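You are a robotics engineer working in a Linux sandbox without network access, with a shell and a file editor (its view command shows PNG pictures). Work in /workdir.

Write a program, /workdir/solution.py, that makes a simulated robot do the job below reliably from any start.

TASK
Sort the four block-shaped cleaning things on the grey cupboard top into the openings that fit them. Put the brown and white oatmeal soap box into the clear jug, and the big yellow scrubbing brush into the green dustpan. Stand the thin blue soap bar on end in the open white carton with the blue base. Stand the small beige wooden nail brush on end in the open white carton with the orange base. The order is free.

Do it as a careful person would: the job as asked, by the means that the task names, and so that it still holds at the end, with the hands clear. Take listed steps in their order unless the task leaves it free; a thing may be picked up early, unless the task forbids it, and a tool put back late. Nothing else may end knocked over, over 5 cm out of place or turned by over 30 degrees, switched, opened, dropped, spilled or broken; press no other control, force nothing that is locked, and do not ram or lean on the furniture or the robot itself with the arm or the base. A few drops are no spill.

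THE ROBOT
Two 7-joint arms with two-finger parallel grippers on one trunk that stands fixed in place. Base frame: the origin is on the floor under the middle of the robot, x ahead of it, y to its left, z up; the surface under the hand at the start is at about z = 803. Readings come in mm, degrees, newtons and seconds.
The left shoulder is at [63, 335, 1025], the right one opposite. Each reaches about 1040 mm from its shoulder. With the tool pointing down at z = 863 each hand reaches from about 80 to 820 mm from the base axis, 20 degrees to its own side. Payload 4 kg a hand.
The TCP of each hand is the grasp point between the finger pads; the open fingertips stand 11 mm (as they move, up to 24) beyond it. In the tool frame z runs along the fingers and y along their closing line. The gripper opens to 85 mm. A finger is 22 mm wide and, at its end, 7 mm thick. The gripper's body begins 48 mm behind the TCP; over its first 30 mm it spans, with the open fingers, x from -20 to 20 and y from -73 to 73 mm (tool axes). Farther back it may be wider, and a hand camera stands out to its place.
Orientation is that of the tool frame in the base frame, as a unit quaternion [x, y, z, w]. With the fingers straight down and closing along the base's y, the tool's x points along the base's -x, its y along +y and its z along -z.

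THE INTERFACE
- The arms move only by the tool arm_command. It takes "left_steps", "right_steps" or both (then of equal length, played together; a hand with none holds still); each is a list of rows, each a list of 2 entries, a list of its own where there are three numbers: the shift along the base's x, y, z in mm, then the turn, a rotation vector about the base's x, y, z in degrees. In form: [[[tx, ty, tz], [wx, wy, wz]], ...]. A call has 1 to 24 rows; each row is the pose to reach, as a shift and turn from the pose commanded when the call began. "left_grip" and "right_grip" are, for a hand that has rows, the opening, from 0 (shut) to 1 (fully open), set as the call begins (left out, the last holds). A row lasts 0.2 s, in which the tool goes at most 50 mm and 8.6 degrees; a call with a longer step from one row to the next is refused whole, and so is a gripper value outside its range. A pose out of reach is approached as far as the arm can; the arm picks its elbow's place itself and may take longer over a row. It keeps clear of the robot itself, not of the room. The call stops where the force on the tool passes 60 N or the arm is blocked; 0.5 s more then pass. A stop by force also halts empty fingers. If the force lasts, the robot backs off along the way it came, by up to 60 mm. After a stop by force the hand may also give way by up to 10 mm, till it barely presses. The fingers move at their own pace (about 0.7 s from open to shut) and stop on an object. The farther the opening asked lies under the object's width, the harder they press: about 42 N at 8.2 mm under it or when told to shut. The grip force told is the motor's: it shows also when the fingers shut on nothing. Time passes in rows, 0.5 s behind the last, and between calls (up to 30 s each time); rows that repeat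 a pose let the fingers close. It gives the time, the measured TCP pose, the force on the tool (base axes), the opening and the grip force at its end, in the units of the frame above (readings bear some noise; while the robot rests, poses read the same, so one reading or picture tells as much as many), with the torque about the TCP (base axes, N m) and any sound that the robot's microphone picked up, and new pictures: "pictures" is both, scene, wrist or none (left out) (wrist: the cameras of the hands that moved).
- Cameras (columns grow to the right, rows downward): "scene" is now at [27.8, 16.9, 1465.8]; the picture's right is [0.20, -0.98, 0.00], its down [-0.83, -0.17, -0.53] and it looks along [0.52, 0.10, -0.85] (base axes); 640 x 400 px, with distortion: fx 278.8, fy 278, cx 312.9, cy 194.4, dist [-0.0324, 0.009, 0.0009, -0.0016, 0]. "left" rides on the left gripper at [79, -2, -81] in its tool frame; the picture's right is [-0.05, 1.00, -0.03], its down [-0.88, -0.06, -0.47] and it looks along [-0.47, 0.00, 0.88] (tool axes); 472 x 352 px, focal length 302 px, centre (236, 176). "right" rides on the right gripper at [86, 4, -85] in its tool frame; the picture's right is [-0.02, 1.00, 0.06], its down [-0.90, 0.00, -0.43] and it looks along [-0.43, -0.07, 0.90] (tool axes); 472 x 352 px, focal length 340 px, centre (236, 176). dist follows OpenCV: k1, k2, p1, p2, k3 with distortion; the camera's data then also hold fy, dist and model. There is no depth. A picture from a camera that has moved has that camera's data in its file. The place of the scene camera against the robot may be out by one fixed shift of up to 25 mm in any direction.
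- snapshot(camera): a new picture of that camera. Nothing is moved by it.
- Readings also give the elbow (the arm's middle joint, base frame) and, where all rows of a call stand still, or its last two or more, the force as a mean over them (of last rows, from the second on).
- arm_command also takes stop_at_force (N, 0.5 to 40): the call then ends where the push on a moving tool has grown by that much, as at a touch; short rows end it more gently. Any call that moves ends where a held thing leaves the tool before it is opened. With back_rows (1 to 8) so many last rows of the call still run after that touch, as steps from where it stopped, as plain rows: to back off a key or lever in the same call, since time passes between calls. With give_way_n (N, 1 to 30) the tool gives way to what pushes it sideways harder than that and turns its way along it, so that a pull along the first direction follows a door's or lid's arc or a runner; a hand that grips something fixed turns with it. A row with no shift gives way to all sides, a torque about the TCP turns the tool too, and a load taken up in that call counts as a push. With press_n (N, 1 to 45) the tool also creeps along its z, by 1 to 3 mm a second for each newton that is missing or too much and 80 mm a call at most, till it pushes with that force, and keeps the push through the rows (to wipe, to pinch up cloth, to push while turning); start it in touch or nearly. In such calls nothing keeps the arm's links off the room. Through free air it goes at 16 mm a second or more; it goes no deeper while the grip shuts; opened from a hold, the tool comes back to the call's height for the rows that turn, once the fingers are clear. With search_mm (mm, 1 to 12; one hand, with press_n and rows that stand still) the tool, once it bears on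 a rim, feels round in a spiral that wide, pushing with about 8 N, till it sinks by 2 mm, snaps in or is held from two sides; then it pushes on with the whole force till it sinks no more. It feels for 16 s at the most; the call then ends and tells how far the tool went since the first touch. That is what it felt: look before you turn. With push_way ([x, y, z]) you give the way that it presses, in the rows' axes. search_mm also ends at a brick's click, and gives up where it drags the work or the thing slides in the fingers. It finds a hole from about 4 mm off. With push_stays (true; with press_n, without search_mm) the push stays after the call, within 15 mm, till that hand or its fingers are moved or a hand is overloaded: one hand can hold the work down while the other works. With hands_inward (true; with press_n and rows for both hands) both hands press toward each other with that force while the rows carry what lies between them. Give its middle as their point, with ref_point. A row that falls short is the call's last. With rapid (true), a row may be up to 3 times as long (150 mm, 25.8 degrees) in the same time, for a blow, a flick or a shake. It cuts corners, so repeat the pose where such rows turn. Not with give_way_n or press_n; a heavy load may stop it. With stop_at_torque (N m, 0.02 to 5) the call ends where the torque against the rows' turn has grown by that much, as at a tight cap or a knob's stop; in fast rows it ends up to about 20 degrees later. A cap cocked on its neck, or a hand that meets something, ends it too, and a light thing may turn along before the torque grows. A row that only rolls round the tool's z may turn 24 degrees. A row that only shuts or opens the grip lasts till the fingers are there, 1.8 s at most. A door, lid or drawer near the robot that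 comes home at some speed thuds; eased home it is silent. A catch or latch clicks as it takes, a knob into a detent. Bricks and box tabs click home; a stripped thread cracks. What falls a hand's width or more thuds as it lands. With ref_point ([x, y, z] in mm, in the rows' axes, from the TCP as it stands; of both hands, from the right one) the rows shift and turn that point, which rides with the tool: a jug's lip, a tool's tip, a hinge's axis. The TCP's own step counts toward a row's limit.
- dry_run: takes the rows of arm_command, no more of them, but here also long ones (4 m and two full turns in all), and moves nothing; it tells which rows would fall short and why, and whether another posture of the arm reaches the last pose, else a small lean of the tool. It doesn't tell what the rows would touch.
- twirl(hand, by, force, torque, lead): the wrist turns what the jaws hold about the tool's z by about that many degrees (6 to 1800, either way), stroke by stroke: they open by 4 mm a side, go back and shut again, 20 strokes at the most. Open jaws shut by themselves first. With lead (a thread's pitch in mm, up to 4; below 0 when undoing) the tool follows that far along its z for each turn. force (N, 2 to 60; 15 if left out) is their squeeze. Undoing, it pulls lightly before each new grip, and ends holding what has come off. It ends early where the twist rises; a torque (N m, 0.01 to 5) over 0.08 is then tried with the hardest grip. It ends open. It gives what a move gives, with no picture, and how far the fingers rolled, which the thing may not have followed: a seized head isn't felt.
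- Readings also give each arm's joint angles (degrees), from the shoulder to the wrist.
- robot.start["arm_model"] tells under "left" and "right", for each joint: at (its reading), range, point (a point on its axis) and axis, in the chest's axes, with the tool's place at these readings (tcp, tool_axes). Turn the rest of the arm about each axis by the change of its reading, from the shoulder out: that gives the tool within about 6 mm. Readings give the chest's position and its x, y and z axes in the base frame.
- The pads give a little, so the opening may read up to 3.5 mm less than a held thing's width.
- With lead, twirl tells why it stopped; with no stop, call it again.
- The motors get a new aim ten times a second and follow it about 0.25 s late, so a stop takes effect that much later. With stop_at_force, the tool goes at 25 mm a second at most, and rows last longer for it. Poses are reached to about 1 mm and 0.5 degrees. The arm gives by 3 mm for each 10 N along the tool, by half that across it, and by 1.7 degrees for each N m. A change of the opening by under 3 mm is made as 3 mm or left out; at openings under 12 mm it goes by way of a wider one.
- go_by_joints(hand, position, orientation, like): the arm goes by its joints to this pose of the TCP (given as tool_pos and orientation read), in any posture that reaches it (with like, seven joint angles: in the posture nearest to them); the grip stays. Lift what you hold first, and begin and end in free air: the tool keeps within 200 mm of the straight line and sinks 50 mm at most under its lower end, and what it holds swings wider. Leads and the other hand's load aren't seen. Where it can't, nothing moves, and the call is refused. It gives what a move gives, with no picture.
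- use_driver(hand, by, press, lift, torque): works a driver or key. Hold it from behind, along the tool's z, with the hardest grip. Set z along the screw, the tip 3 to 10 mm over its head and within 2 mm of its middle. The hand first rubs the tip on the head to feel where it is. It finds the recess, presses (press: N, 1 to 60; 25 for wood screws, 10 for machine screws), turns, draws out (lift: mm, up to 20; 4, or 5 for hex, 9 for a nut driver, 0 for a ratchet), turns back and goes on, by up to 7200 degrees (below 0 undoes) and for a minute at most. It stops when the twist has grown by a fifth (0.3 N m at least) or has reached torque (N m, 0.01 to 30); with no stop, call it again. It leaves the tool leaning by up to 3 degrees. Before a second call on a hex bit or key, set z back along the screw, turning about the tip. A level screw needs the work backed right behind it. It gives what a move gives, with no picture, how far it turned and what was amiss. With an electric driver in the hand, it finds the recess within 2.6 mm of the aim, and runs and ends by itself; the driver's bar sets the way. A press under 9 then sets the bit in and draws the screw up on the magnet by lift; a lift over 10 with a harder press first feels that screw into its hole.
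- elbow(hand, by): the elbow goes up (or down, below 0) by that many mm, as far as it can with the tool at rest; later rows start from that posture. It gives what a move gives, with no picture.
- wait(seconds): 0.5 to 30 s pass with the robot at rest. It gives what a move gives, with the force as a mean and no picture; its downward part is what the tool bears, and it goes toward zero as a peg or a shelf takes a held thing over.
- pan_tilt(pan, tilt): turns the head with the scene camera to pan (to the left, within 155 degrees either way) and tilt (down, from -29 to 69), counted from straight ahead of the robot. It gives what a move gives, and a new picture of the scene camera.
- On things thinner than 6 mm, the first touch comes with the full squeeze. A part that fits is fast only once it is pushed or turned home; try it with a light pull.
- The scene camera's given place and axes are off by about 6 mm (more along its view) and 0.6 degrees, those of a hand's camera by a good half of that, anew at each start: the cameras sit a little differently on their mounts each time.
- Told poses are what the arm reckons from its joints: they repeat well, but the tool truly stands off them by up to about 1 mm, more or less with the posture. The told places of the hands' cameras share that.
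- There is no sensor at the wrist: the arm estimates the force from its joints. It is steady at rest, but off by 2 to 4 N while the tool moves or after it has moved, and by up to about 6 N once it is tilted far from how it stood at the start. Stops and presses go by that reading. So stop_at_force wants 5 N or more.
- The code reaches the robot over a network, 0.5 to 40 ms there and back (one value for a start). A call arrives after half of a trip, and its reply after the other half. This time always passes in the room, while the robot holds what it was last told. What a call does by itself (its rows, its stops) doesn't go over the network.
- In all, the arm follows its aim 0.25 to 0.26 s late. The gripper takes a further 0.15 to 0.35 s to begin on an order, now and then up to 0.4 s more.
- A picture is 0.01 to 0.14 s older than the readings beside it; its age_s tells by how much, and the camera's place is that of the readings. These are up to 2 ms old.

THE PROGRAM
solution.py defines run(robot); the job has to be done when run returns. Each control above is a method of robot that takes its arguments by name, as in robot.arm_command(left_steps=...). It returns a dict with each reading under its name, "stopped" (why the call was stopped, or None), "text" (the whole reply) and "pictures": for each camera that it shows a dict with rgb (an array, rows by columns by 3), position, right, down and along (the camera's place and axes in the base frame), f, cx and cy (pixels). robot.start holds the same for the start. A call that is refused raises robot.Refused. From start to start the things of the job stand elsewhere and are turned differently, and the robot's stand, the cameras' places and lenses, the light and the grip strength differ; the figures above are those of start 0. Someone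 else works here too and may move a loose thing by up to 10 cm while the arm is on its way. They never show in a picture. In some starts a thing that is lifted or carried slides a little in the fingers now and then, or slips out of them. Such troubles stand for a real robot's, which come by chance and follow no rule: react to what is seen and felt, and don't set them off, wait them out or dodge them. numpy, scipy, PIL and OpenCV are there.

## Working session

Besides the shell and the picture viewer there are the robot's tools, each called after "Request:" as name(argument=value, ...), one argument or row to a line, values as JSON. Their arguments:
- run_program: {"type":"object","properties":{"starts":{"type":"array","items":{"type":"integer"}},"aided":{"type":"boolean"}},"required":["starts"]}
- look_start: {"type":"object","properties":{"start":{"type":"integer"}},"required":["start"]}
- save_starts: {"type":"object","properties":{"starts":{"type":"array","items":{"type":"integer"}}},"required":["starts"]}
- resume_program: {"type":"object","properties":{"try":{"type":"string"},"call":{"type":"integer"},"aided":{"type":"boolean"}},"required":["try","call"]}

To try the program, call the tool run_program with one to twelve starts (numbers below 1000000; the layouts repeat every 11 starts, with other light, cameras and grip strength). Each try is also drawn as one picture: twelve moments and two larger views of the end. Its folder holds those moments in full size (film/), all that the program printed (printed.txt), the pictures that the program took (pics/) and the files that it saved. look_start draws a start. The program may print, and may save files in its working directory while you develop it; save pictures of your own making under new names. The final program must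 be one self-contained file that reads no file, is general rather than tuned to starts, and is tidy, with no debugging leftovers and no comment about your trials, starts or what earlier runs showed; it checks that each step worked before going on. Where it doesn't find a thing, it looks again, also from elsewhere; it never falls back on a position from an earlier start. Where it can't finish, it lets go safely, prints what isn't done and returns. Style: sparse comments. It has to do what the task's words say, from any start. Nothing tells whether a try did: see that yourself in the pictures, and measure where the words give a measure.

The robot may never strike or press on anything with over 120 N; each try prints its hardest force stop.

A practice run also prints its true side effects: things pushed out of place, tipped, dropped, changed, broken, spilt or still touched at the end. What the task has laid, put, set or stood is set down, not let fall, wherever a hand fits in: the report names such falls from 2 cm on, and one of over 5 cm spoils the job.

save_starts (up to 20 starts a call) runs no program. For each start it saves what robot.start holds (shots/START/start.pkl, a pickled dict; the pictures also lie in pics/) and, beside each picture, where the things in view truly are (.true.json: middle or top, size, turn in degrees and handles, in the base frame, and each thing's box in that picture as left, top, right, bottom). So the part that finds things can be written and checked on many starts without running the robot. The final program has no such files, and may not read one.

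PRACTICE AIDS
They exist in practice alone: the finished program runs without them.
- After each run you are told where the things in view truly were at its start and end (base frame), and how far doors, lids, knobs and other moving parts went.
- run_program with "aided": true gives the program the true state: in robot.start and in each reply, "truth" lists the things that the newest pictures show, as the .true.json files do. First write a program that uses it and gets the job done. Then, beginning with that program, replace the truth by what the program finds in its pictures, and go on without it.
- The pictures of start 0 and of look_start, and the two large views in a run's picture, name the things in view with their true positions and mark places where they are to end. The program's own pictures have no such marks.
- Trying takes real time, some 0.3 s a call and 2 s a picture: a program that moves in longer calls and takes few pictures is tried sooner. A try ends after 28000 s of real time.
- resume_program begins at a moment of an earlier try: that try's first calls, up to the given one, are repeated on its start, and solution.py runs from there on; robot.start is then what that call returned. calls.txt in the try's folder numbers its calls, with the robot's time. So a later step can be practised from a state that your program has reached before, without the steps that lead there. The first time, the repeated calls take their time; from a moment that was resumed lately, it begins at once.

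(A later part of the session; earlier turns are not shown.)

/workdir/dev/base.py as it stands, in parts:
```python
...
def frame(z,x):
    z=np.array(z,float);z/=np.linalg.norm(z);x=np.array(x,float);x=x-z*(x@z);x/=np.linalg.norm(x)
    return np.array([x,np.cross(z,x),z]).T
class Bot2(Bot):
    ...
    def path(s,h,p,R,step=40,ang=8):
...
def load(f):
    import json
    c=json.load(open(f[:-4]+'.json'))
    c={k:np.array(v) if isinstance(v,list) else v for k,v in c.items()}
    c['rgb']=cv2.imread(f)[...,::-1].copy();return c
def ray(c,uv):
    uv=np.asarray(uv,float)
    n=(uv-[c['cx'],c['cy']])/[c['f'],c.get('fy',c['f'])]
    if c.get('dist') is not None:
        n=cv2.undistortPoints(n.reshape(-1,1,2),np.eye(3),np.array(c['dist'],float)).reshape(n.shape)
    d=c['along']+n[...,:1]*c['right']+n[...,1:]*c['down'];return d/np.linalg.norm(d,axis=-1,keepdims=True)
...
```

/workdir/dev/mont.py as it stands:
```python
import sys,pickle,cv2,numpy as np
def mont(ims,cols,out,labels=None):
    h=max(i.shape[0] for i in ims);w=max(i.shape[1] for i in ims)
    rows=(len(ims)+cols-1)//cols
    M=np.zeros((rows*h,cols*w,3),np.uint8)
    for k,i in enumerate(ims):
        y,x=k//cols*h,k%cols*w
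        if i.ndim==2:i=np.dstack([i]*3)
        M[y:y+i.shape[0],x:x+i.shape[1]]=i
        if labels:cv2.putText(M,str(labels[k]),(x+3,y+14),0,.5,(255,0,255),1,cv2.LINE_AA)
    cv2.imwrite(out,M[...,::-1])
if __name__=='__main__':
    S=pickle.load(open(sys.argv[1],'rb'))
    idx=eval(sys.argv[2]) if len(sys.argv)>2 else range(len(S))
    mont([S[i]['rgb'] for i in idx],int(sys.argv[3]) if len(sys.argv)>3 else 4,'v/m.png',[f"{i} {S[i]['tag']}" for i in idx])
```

View /workdir/v/m.png

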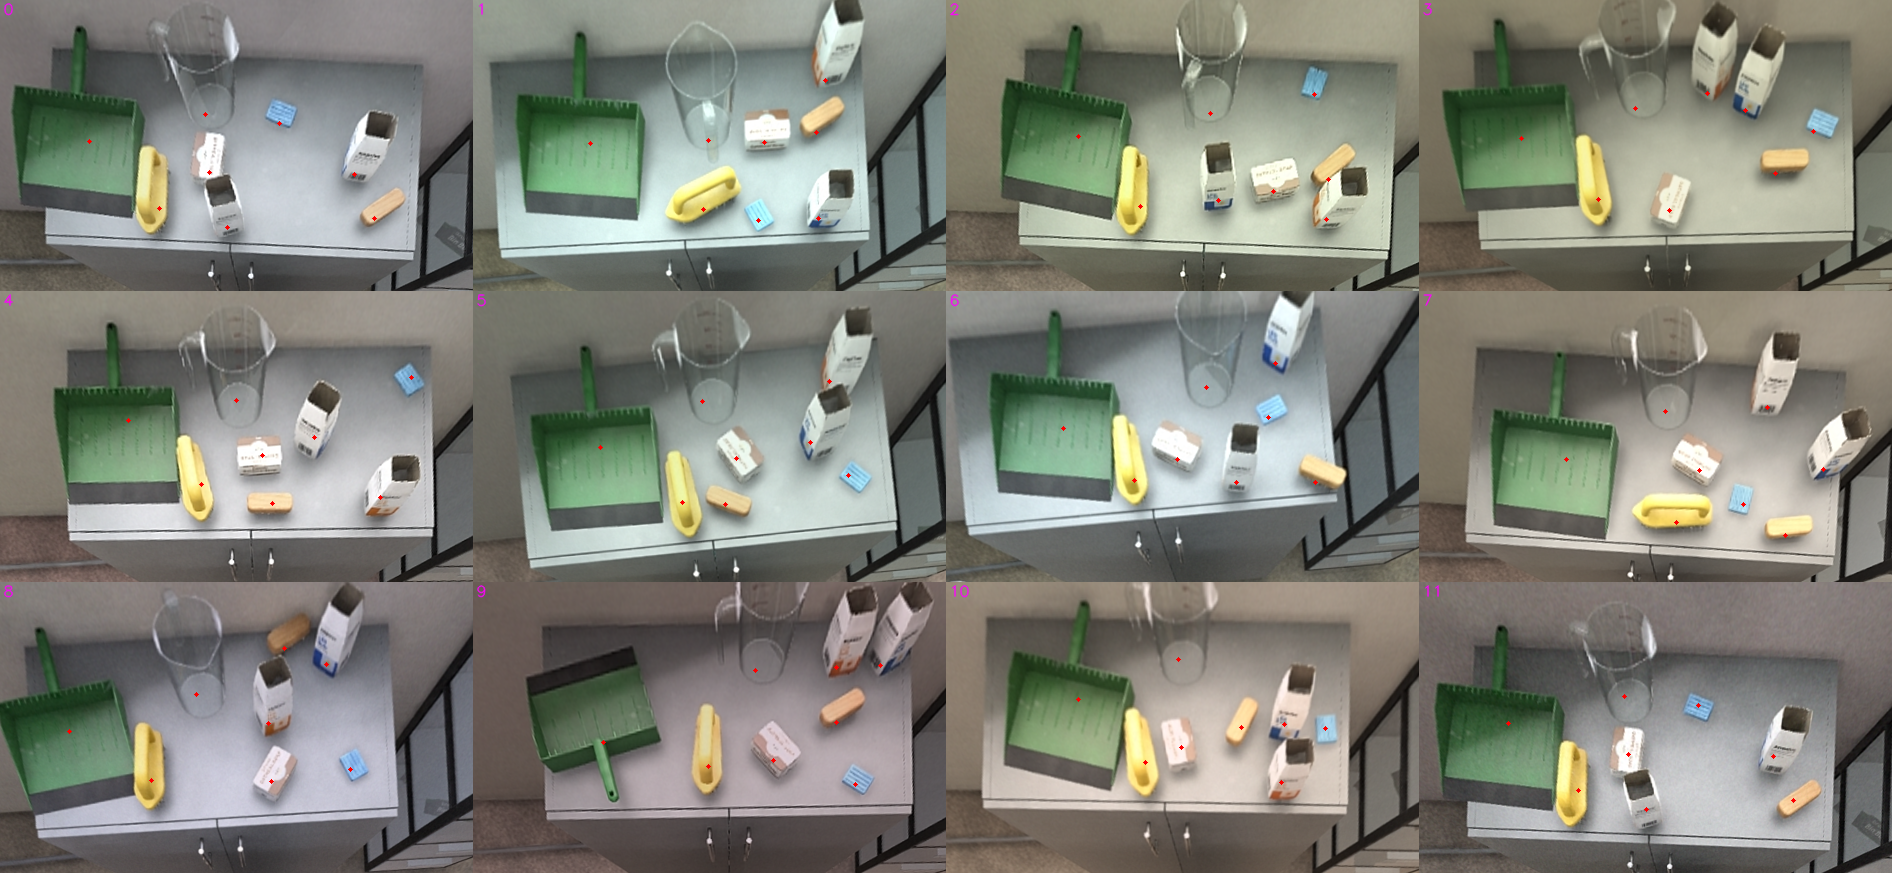

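```bash
mkdir -p /workdir/src; cd /workdir; cat > src/a_geom.py <<'E'
"""Sorts four cleaning things into the jug, the dustpan and the two cartons.

Things are found by fitting simple solids to pictures from all three cameras. What has to go
in on end is picked from above, passed to the other hand, measured there and lowered upright.
Lengths are in mm, angles in degrees, poses are 4x4 matrices in the base frame.
"""
import itertools

import cv2
import numpy as np
from scipy import ndimage
from scipy.optimize import least_squares
from scipy.spatial import ConvexHull
from scipy.spatial.transform import Rotation

HANDS = ("left", "right")
OTHER = {"left": "right", "right": "left"}
SIDE = {"left": 1, "right": -1}
OPEN = 85.0


class Trouble(Exception):
    """A step did not work out."""


# ---------------------------------------------------------------- geometry

def unit(v):
    v = np.asarray(v, float)
    return v / np.maximum(np.linalg.norm(v, axis=-1, keepdims=True), 1e-9)


def shift(x=0.0, y=0.0, z=0.0):
    pose = np.eye(4)
    pose[:3, 3] = x, y, z
    return pose


def turn(x=0.0, y=0.0, z=0.0):
    pose = np.eye(4)
    pose[:3, :3] = cv2.Rodrigues(np.radians([x, y, z]))[0]
    return pose


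def rotvec(pose):
    return Rotation.from_matrix(pose[:3, :3]).as_rotvec(degrees=True)


def inverse(pose):
    back = np.eye(4)
    back[:3, :3] = pose[:3, :3].T
    back[:3, 3] = -pose[:3, 3] @ pose[:3, :3]
    return back


def apply(pose, points):
    return np.asarray(points, float) @ pose[:3, :3].T + pose[:3, 3]


def placed(pose, position):
    pose = pose.copy()
    pose[:3, 3] = position
    return pose


def gap(a, b):
    """Distance and angle between two poses."""
    cosine = (np.sum(a[:3, :3] * b[:3, :3]) - 1) / 2
    return np.linalg.norm(a[:3, 3] - b[:3, 3]), np.degrees(np.arccos(np.clip(cosine, -1, 1)))


def swing(a, b):
    """Rotation vector of the shortest turn from direction a to direction b."""
    axis = np.cross(a, b)
    return unit(axis) * np.degrees(np.arctan2(np.linalg.norm(axis), np.dot(a, b)))


def heading(pose):
    return np.degrees(np.arctan2(pose[1, 0], pose[0, 0]))


def downward(yaw=0.0, tilt=0.0):
    """Tool pointing down; at yaw 0 its camera is on the robot's side."""
    return turn(z=yaw) @ turn(y=180 + tilt)


def grid(*axes):
    return np.stack(np.meshgrid(*axes, indexing="ij"), -1).reshape(-1, len(axes)).astype(float)


def fingertip(width):
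    """How far the fingertips stand beyond the TCP at this opening."""
    return np.sqrt(57.1 ** 2 - (width / 2 - 5.5) ** 2) - 33.0


def finger_blocks(width):
    """Corners of the convex parts of both fingers, in the tool frame."""
    y, z = width / 2, fingertip(width)
    knuckle = -68 - 0.23 * width
    sections = [(11, [(y, z), (y + 7, z), (y + 7, z - 38), (y, z - 38)]),
                (8, [(y + 7, z - 6), (y + 13.5, z - 8), (y + 13.5, z - 40), (y + 7, z - 40)]),
                (14, [(y + 2, z - 39), (y + 30, z - 45), (y + 31, z - 55), (y + 2, z - 55)]),
                (19, [(y + 2, z - 55), (y + 33, z - 55), (66, knuckle), (8, -80)])]
    return [np.array([(x, side * v, w) for x in (-half, half) for v, w in outline])
            for side in (-1, 1) for half, outline in sections]


E
cat > src/b_view.py <<'E'
# ---------------------------------------------------------------- pictures

class View:
    """One picture with its camera; `fixes` holds the shared corrections of the camera mounts."""

    def __init__(self, camera, picture, fixes, tool=None, width=OPEN):
        self.camera, self.fixes, self.tool = camera, fixes, tool
        self.rgb = np.ascontiguousarray(picture["rgb"], np.uint8)
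        self.told = shift(*picture["position"])
        axes = np.array([picture["right"], picture["down"], picture["along"]]).T
        self.told[:3, :3] = Rotation.from_matrix(axes).as_matrix()
        self.focal = np.array([picture["f"], picture.get("fy", picture["f"])], float)
        self.centre = np.array([picture["cx"], picture["cy"]], float) - 0.5
        self.dist = np.array(picture.get("dist", np.zeros(5)), float)
        self.free = np.ones(self.rgb.shape[:2], np.uint8)
        if tool is not None:
            self.hide([apply(tool, block) for block in finger_blocks(width)], 14)

    @property
    def pose(self):
        return self.told @ self.fixes[self.camera]

    @property
    def eye(self):
        return self.pose[:3, 3]

    def project(self, points):
        local = apply(inverse(self.pose), points)
        xy = np.clip(local[..., :2] / np.maximum(local[..., 2:], 1.0), -8, 8)
        if self.dist.any():
            k1, k2, p1, p2, k3 = self.dist
            x, y = xy[..., 0], xy[..., 1]
            r = x * x + y * y
            gain = 1 + np.minimum(r, 2.5) * (k1 + np.minimum(r, 2.5) * (k2 + r * k3))
            xy = np.stack([x * gain + 2 * p1 * x * y + p2 * (r + 2 * x * x),
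                           y * gain + p1 * (r + 2 * y * y) + 2 * p2 * x * y], -1)
        return xy * self.focal + self.centre

    def local_rays(self, pixels):
        xy = (np.asarray(pixels, float).reshape(-1, 2) - self.centre) / self.focal
        if self.dist.any():
            xy = cv2.undistortPoints(xy[:, None], np.eye(3), self.dist)[:, 0]
        return unit(np.c_[xy, np.ones(len(xy))])

    def on_level(self, pixels, z):
        rays = self.local_rays(pixels) @ self.pose[:3, :3].T
        return self.eye + rays * (z - self.eye[2]) / np.minimum(rays[:, 2:], -1e-3)

    def cover(self, solids, grow=0):
        """Mask of the pixels that these convex point sets cover."""
        mask = np.zeros(self.rgb.shape[:2], np.uint8)
        for points in solids:
            hull = cv2.convexHull(np.round(self.project(points)).astype(np.int32))
            cv2.fillConvexPoly(mask, hull, 1)
        if grow:
            disc = cv2.getStructuringElement(cv2.MORPH_ELLIPSE, (2 * abs(grow) + 1,) * 2)
            mask = (cv2.dilate if grow > 0 else cv2.erode)(mask, disc)
        return mask

    def hide(self, solids, grow):
        self.free &= 1 - self.cover(solids, grow)


def sample(image, pixels):
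    """Bilinear lookup at pixels of any shape; zero outside the picture."""
    flat = np.asarray(pixels, np.float32).reshape(-1, 2)
    rows = len(flat) // 256 + 1
    padded = np.zeros((rows * 256, 2), np.float32)
    padded[:len(flat)] = flat
    values = cv2.remap(image, padded.reshape(rows, 256, 2), None, cv2.INTER_LINEAR)
    return values.reshape(rows * 256, -1)[:len(flat)].reshape(np.shape(pixels)[:-1] + image.shape[2:])


def landmarks(view, table):
    """SIFT features of the picture as seen from straight above the cupboard."""
    xs, ys = np.arange(-330, 300, 0.9), np.arange(-480, 480, 0.9)
    pixels = view.project(apply(table, grid(xs, ys, [20]))).reshape(len(xs), len(ys), 2)
    grey = cv2.GaussianBlur(cv2.cvtColor(view.rgb, cv2.COLOR_RGB2GRAY), (0, 0), 0.6)
    mask = cv2.erode(sample(view.free, pixels), np.ones((13, 13), np.uint8))
    keys, codes = cv2.SIFT_create(700, contrastThreshold=0.015).detectAndCompute(sample(grey, pixels), mask)
    if len(keys) < 2:
        return None
    spots = sample(pixels.astype(np.float32), np.array([key.pt for key in keys]) - 0.25)
    return view.local_rays(spots), unit(np.sqrt(codes)), np.array([key.angle for key in keys])


def crossing(eye_a, rays_a, eye_b, rays_b):
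    """Signed miss of two bundles of rays, and the points where they pass each other."""
    normal = np.cross(rays_a, rays_b)
    size = np.maximum(np.linalg.norm(normal, axis=-1), 1e-6)
    reach = np.sum(np.cross(eye_b - eye_a, rays_b) * normal, -1) / size ** 2
    return normal @ (eye_b - eye_a) / size, eye_a + rays_a * reach[..., None]


def track_landmarks(views, table):
    """Sightings of common points: which point, in which view, along which ray."""
    marks = {i: mark for i, view in enumerate(views) if (mark := landmarks(view, table))}
    links = []
    for i, j in itertools.combinations(marks, 2):
        (rays_a, codes_a, angles_a), (rays_b, codes_b, angles_b) = marks[i], marks[j]
        likeness = codes_a @ codes_b.T
        likeness[np.abs((angles_a[:, None] - angles_b + 180) % 360 - 180) > 20] = 0
        a, b = np.nonzero(likeness > 0.88)
        miss, points = crossing(views[i].eye, rays_a[a] @ views[i].pose[:3, :3].T,
                                views[j].eye, rays_b[b] @ views[j].pose[:3, :3].T)
        slack = 40 if "scene" in (views[i].camera, views[j].camera) else 18
        good = (np.abs(miss) < slack) & (np.abs(points[:, 2] - table[2, 3] - 50) < 80 + slack)
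        links += [(likeness[m, n], (i, m), (j, n)) for m, n in zip(a[good], b[good])]
    tracks = {}
    for _, first, second in sorted(links, reverse=True):
        one, two = (tracks.setdefault(key, {key[0]: key[1]}) for key in (first, second))
        if not one.keys() & two.keys():
            one.update(two)
            tracks.update({key: one for key in two.items()})
    tracks = [track for track in {id(track): track for track in tracks.values()}.values() if len(track) > 2]
    if len(tracks) < 12:
        raise Trouble("too few common points to calibrate the cameras")
    point, seen, rays = zip(*[(k, i, marks[i][0][m]) for k, track in enumerate(tracks) for i, m in track.items()])
    return np.array(point), np.array(seen), np.array(rays)


def calibrate(views, table, fixes):
    """Corrects the camera mounts so that rays to common points meet."""
    point, seen, local = track_landmarks(views, table)
    spread = np.concatenate([[14] * 3 + [0.6] * 3 if name == "scene" else [3] * 3 + [0.35] * 3 for name in fixes])
    weight = np.ones(len(point))

    def misses(x):
        for name, six in zip(fixes, (x * spread).reshape(-1, 6)):
            fixes[name] = shift(*six[:3]) @ turn(*six[3:])
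        poses = np.array([view.pose for view in views])[seen]
        rays = np.einsum("nij,nj->ni", poses[:, :3, :3], local)
        across = np.eye(3) - rays[:, :, None] * rays[:, None]
        lhs = np.tile(np.eye(3) * 1e-9, (point.max() + 1, 1, 1))
        rhs = np.zeros((point.max() + 1, 3, 1))
        np.add.at(lhs, point, across * weight[:, None, None])
        np.add.at(rhs, point, across @ poses[:, :3, 3:] * weight[:, None, None])
        sight = np.linalg.solve(lhs, rhs)[point] - poses[:, :3, 3:]
        return (across @ sight)[..., 0] * 320 / np.linalg.norm(sight, axis=1)

    x = np.zeros(len(spread))
    for limit in (8, 5, 3, 2, 1.5, 1, 1, 1):
        for _ in range(3):
            weight = 1 / (1 + np.sum(misses(x) ** 2, 1) / limit ** 2) ** 2 + 1e-7
        x = least_squares(lambda v: np.r_[(misses(v) * np.sqrt(weight)[:, None]).ravel(), v], x, max_nfev=4).x
    return np.linalg.norm(misses(x), axis=1)


E
cat > dev/off.py <<'E'
import sys,glob,pickle,time
sys.path.insert(0,'/workdir/dev')
from mont import mont
for _f in sorted(glob.glob('/workdir/src/*.py')): exec(compile(open(_f).read(),_f,'exec'))
np.set_printoptions(precision=1,suppress=True,linewidth=200)
def toolpose(st,h):
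    T=shift(*st[h+'_tool_pos']);T[:3,:3]=Rotation.from_quat(st[h+'_orientation']).as_matrix();return T
def loadrun(d):
    S=pickle.load(open(d+'/shots.pkl','rb'))
    fixes={c:np.eye(4) for c in ('left','right','scene')}
    V=[]
    for p in S:
        c=p['cam']
        v=View(c,p,fixes) if c=='scene' else View(c,p,fixes,toolpose(p['state'],c),p['state'][c+'_grip_width'])
        v.tag=p['tag'];v.truth=p['truth'];v.state=p['state'];V.append(v)
    return V,fixes
def rect(v,T,a,b,res,gridstep=0):
    xs=np.arange(a,-a,-res);ys=np.arange(b,-b,-res)
    im=sample(v.rgb,v.project(apply(T,grid(xs,ys,[0]))).reshape(len(xs),len(ys),2)).copy()
    if gridstep:
        g=gridstep
        for x in np.arange(-(a//g)*g,a,g):
            for y in np.arange(-(b//g)*g,b,g):
                cv2.circle(im,(int(round((b-y)/res)),int(round((a-x)/res))),2 if x==0 and y==0 else 1,(255,0,0) if x%(5*g) or y%(5*g) else (0,255,255),-1)
    return im
def tpose(t): return shift(*t['centre'])@turn(z=t['yaw'])
E
cat > t5.py <<'E'
exec(open('dev/off.py').read())
ims=[]
for s in range(12):
    V,fx=loadrun(f'runs/006_start{s}')
    U=[v for v in V if v.tag!='sill']
    t=time.time();m=calibrate(U,shift(480,50,800),fx)
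    print(s,len(m),(m<1.5).sum(),np.median(m).round(2),round(time.time()-t,1),*[np.r_[f[:3,3],rotvec(f)] for f in fx.values()])
    pickle.dump(fx,open(f'runs/006_start{s}/fix.pkl','wb'))
    t=[t for t in V[0].truth if t['name']=='blue soap bar'][0]
    if s in (0,1,2,3,6,7): ims+=[rect(v,tpose(t)@shift(z=2),42,42,.5,10) for v in U]
mont(ims,11,'v/m.png')
E
python t5.py
```

```text
0 1182 794 0.37 2.3 [-1.3  1.1 -0.6 -0.2 -0.1  0.3] [-2.7  3.7  1.5 -0.1  0.1  0.2] [-1.5 11.5  3.9 -0.3  0.  -0.2]
1 1358 943 0.39 2.7 [-2.1 -1.4  9.   0.3 -0.  -0.1] [-0.7  3.2  7.6 -0.3 -0.1  0.3] [-1.1 11.2 13.8 -0.   0.1  0.3]
2 962 701 0.25 2.6 [-2.8  4.8  1.2  0.2  0.1 -0.1] [-0.8  2.6 -4.   0.1  0.1 -0. ] [ 4.3  8.6  9.7 -0.3  0.3  0.1]
3 1047 687 0.29 2.5 [-1.2  1.4 -4.5 -0.2 -0.3 -0.2] [-2.3  0.5  3.2 -0.3 -0.4 -0. ] [ 3.8  8.9 15.8 -0.3 -0.4 -0.4]
4 1166 802 0.26 2.4 [ 1.8 -0.3 -5.2 -0.1 -0.1  0.5] [-1.2  2.4 -6.8  0.1 -0.2 -0.1] [ 7.4 -4.8  8.4  0.2  0.2  0.1]
5 1534 1089 0.31 3.4 [ 0.5  0.7 -2.9  0.  -0.  -0.2] [-1.9  1.5 -1.1 -0.1 -0.1  0. ] [-6.6  1.2 11.8  0.2  0.  -0. ]
6 851 611 0.32 2.3 [ 3.6  0.2 -1.7  0.2  0.1  0.2] [-0.3 -2.2 -1.4 -0.1 -0.3 -0.1] [ 3.  10.8  9.1 -0.2 -0.3 -0.7]
7 1072 758 0.35 2.3 [-1.4  0.6  2.8  0.  -0.4 -0. ] [ 1.  -0.2  4.1  0.  -0.3  0.1] [ 5.6  8.1  8.4 -0.2  0.4  0.2]
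8 1644 1102 0.27 2.8 [-3.5  1.7 -1.1  0.2 -0.  -0. ] [-2.4  1.  -7.  -0.  -0.3  0. ] [-2.9 -0.2 -2.3 -0.4 -0.2 -0. ]
9 1421 1015 0.25 2.4 [ 1.7  3.9 -2.2  0.   0.   0.1] [-0.3 -2.6  0.4 -0.1  0.1  0.2] [ 0.9  7.6 -0.6 -0.1 -0.1  0.3]
10 1367 958 0.33 2.5 [ 1.9 -0.4 -5.2 -0.2 -0.1  0.8] [ 3.2 -1.2  1.1  0.3 -0.2  0.2] [ 1.3 -1.4  2.6  0.1  0.2  0.3]
11 1589 1147 0.25 2.6 [-0.4 -3.3 -0.   0.2 -0.1  0.3] [ 2.2  0.8  1.8 -0.1 -0.5  0.1] [ 1.8 -4.4  4.7  0.1  0.1  0.3]
```

View /workdir/v/m.png

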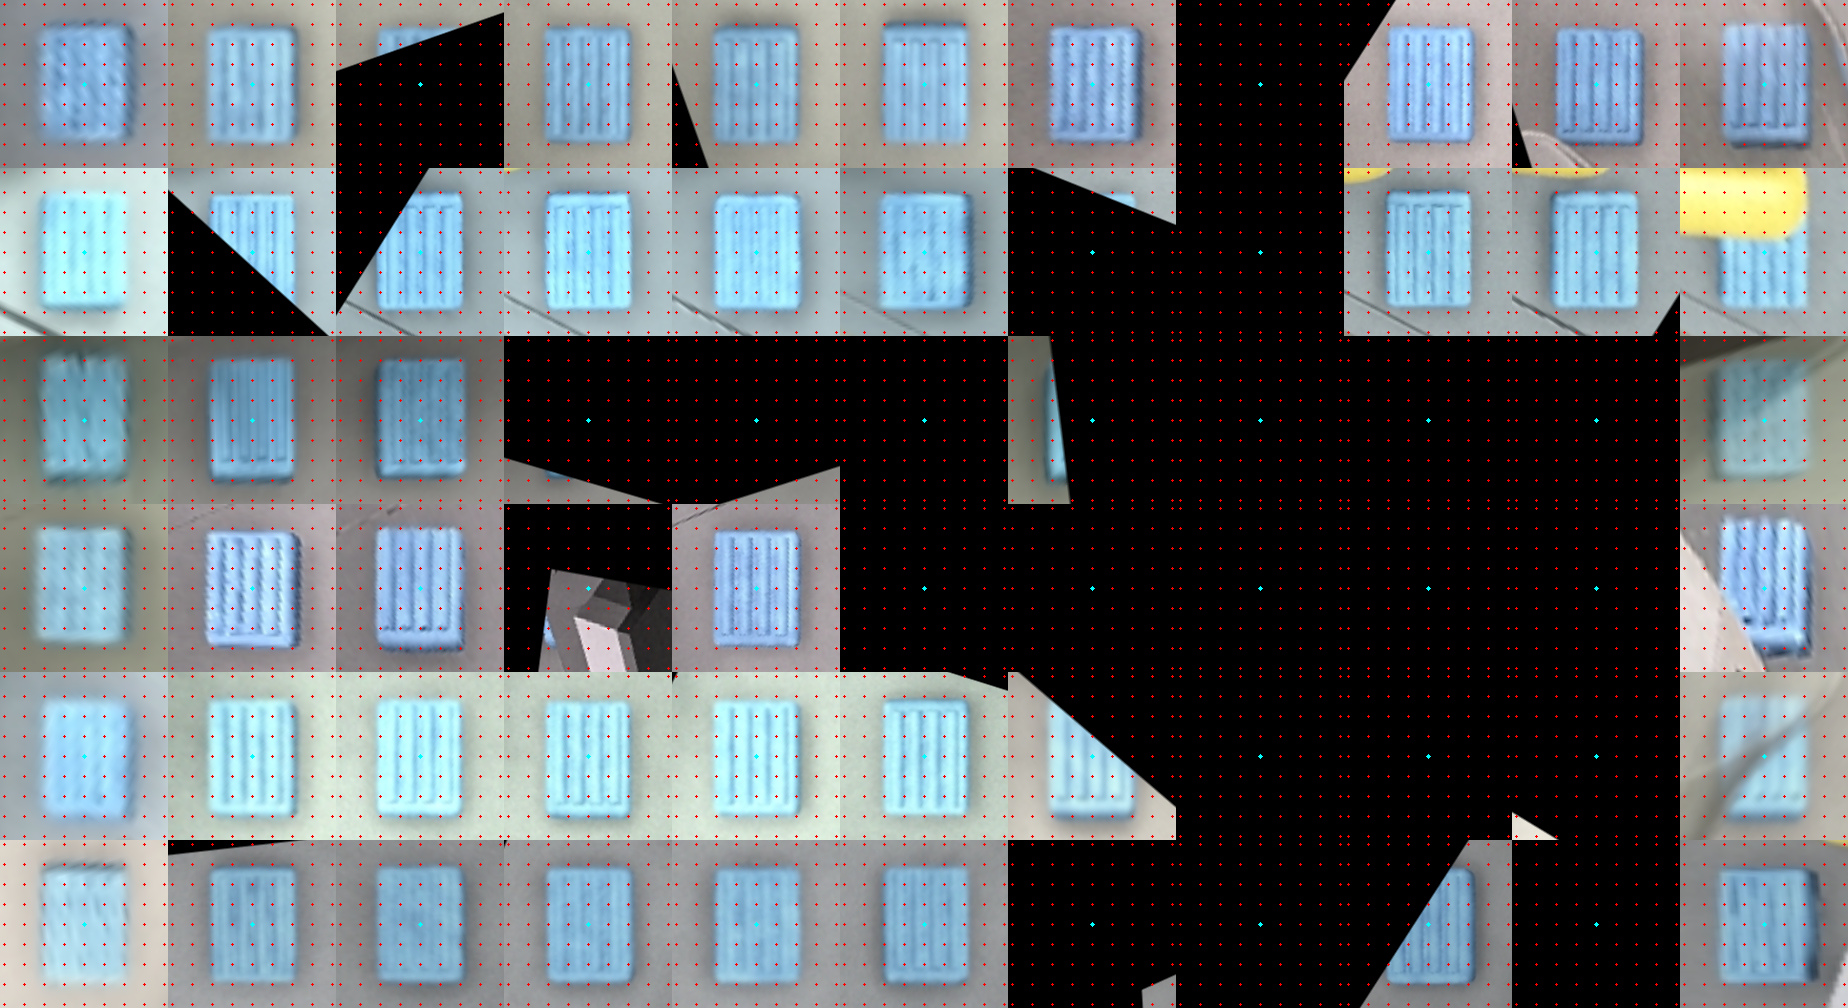

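```bash
cd /workdir; cat >> dev/off.py <<'E'
def loadcal(d):
    V,fx=loadrun(d);fx.update(pickle.load(open(d+'/fix.pkl','rb')));return V
E
cat > t6.py <<'E'
exec(open('dev/off.py').read())
R=[loadcal(f'runs/006_start{s}') for s in range(12)]
def med(name,M,a,b,res,g,cond=None):
    out=[]
    for V in R:
        for t in V[0].truth:
            if t['name']!=name:continue
            T=placed(tpose(t),t['centre'][:2]+t['foot_top_z'][:1])@M
            for v in V[1:]:
                if v.tag=='sill':continue
                d=unit(apply(inverse(T),v.eye))
                if cond and not cond(d):continue
                if not sample(v.free,v.project(T[:3,3][None]))[0]:continue
                im=rect(v,T,a,b,res).astype('f4');im[im.sum(2)==0]=np.nan;out.append(im)
    im=np.nan_to_num(np.nanmedian(out,0)).astype('u1')
    for x in np.arange(-(a//g)*g,a,g):
        for y in np.arange(-(b//g)*g,b,g):
            cv2.circle(im,(int(round((b-y)/res)),int(round((a-x)/res))),2 if x==0 and y==0 else 1,(255,0,0) if x%(5*g) or y%(5*g) else (0,255,255),-1)
    return im
ims=[med('measuring jug',shift(z=145),100,100,.5,10),med('measuring jug',shift(z=2),100,100,.5,10),med('scrubbing brush',shift(z=36),100,100,.5,10,lambda d:d[2]>.9),med('scrubbing brush',shift(z=72),100,100,.5,10),
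med('dustpan',shift(z=2),200,200,1,20),med('dustpan',shift(z=62),200,200,1,20),med('soap box',shift(z=33),60,60,.3,10),med('light bulb box',shift(z=117),40,40,.2,5)]
mont(ims,4,'v/m.png')
E
python t6.py 2>&1 | grep -v -i warn
```

```text
(no output)
```

View /workdir/v/m.png

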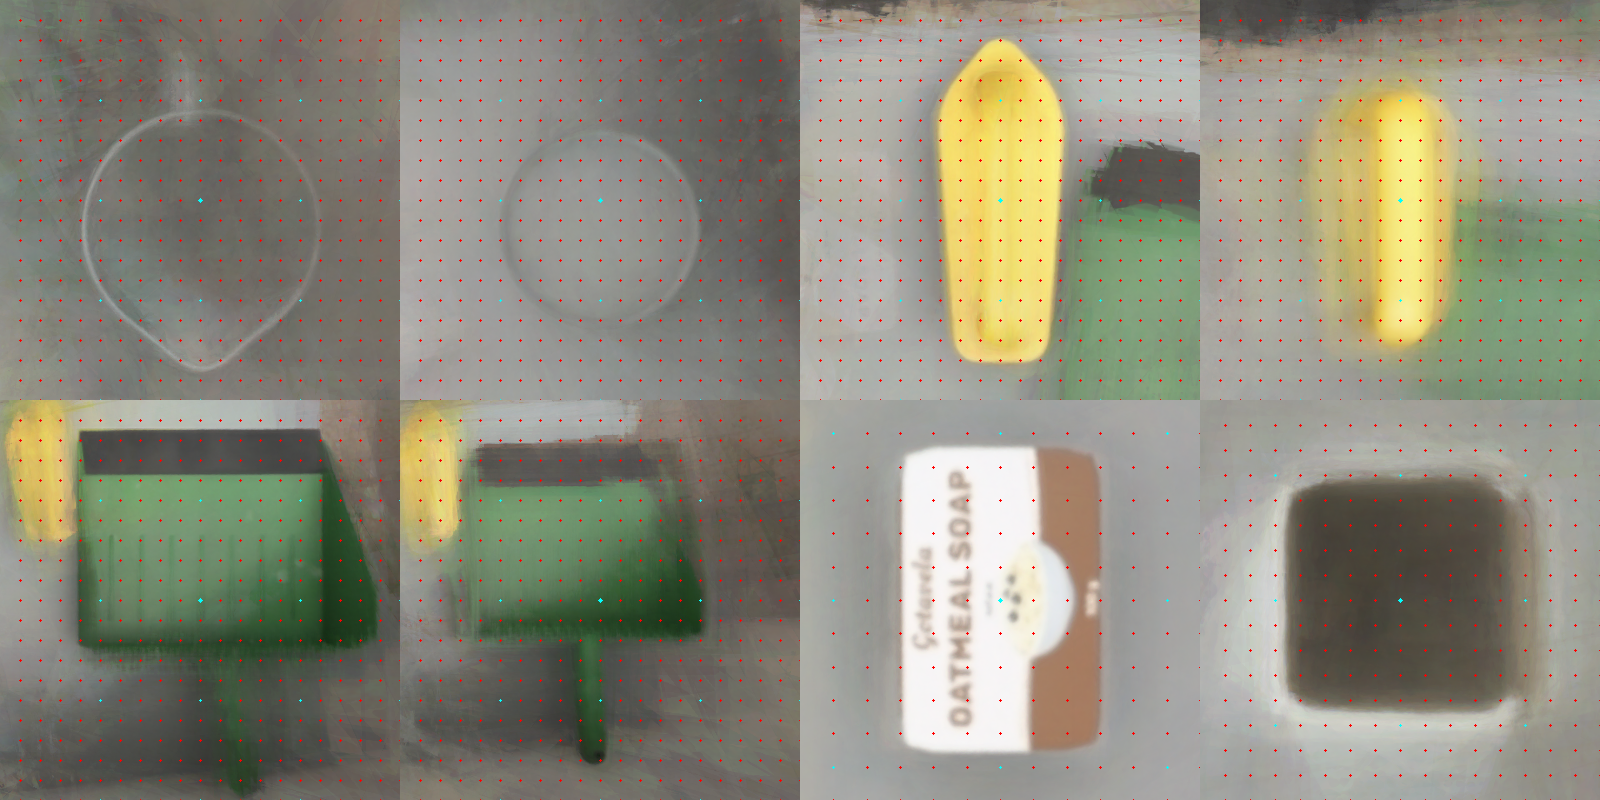

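```bash
cd /workdir; cat > t6.py <<'E'
exec(open('dev/off.py').read())
V,fx=loadrun('runs/003_start0');fx.update(pickle.load(open('runs/006_start0/fix.pkl','rb')))
tr={t['name']:t for t in V[0].truth}
side=turn(x=90)@turn(z=90)
B=placed(tpose(tr['scrubbing brush']),[361,220,853])
D=placed(tpose(tr['dustpan']),[509,374,803])
W=loadcal('runs/006_start4')
T=shift(480,-10,805.3)
ims=[rect(V[11],B@side,60,100,.4,10),rect(V[10],D@shift(100,-121,0)@side,96,160,.64,10),W[6].rgb,rect(W[2],T@shift(0,-300),250,250,1.2,20),rect(W[4],T@shift(0,-300),250,250,1.2,20),W[7].rgb]
mont(ims,3,'v/m.png')
E
python t6.py 2>&1 | grep -v -i warn
```

```text
(no output)
```

View /workdir/v/m.png

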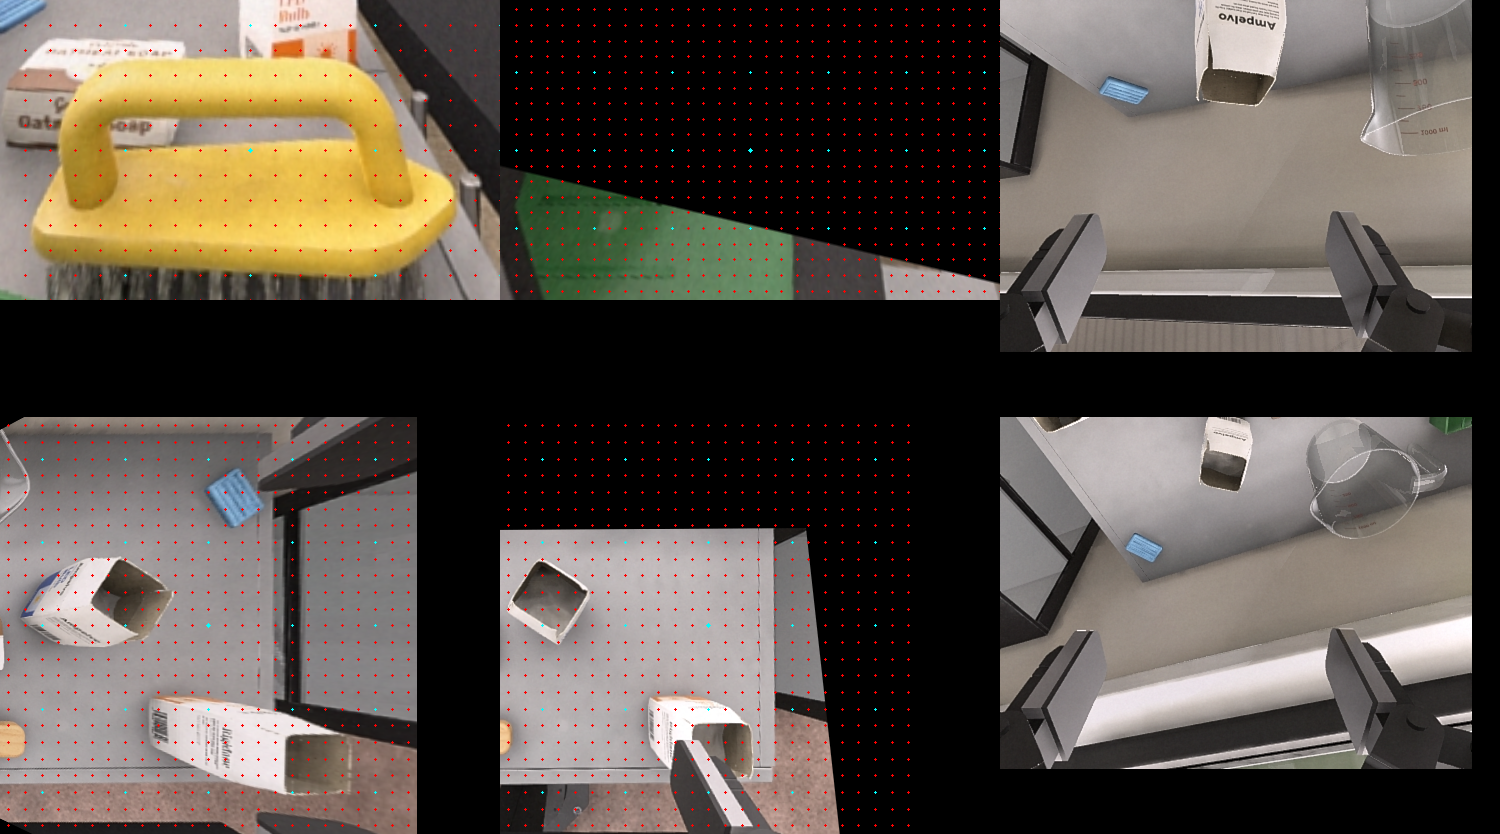

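```bash
cd /workdir; cat > t6.py <<'E'
exec(open('dev/off.py').read())
W=loadcal('runs/006_start4')
for v,col,r in ((W[6],200,range(255,330)),(W[7],200,range(235,330)),(W[0],320,range(60,140))):
    g=v.rgb[:,col-2:col+3].mean((1,2));d=np.diff(g)
    print([(i+.5,int(d[i])) for i in r if abs(d[i])>7 and abs(d[i])>=abs(d[i-1]) and abs(d[i])>abs(d[i+1])],v.eye)
    for i in r:
        if abs(d[i])>7 and abs(d[i])>=abs(d[i-1]) and abs(d[i])>abs(d[i+1]):
            ry=v.local_rays([col,i+.5])[0]@v.pose[:3,:3].T
            print('  ',i+.5,[ (x,round(v.eye[2]+(x-v.eye[0])/ry[0]*ry[2]-805.3)) for x in (660,680,700,720,820)])
E
python t6.py
```

```text
[(268.5, 46), (273.5, 9), (290.5, 26), (294.5, -149), (320.5, 50), (322.5, 64)] [ 291.2  -56.4 1056.2]
   268.5 [(660, 249), (680, 249), (700, 249), (720, 249), (820, 249)]
   273.5 [(660, 255), (680, 255), (700, 256), (720, 256), (820, 257)]
   290.5 [(660, 274), (680, 276), (700, 277), (720, 278), (820, 284)]
   294.5 [(660, 279), (680, 280), (700, 282), (720, 283), (820, 291)]
   320.5 [(660, 307), (680, 310), (700, 313), (720, 316), (820, 331)]
   322.5 [(660, 309), (680, 312), (700, 315), (720, 318), (820, 334)]
[(240.5, 27), (255.5, 21), (259.5, 17), (306.5, -53)] [ 339.1  -63.4 1312.9]
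   240.5 [(660, 262), (680, 247), (700, 232), (720, 217), (820, 140)]
   255.5 [(660, 285), (680, 271), (700, 257), (720, 243), (820, 174)]
   259.5 [(660, 291), (680, 277), (700, 264), (720, 250), (820, 183)]
   306.5 [(660, 350), (680, 340), (700, 331), (720, 321), (820, 272)]
[(77.5, -37), (87.5, -23)] [  44.4    1.5 1467.7]
   77.5 [(660, 286), (680, 274), (700, 262), (720, 250), (820, 188)]
   87.5 [(660, 258), (680, 245), (700, 232), (720, 219), (820, 153)]
```

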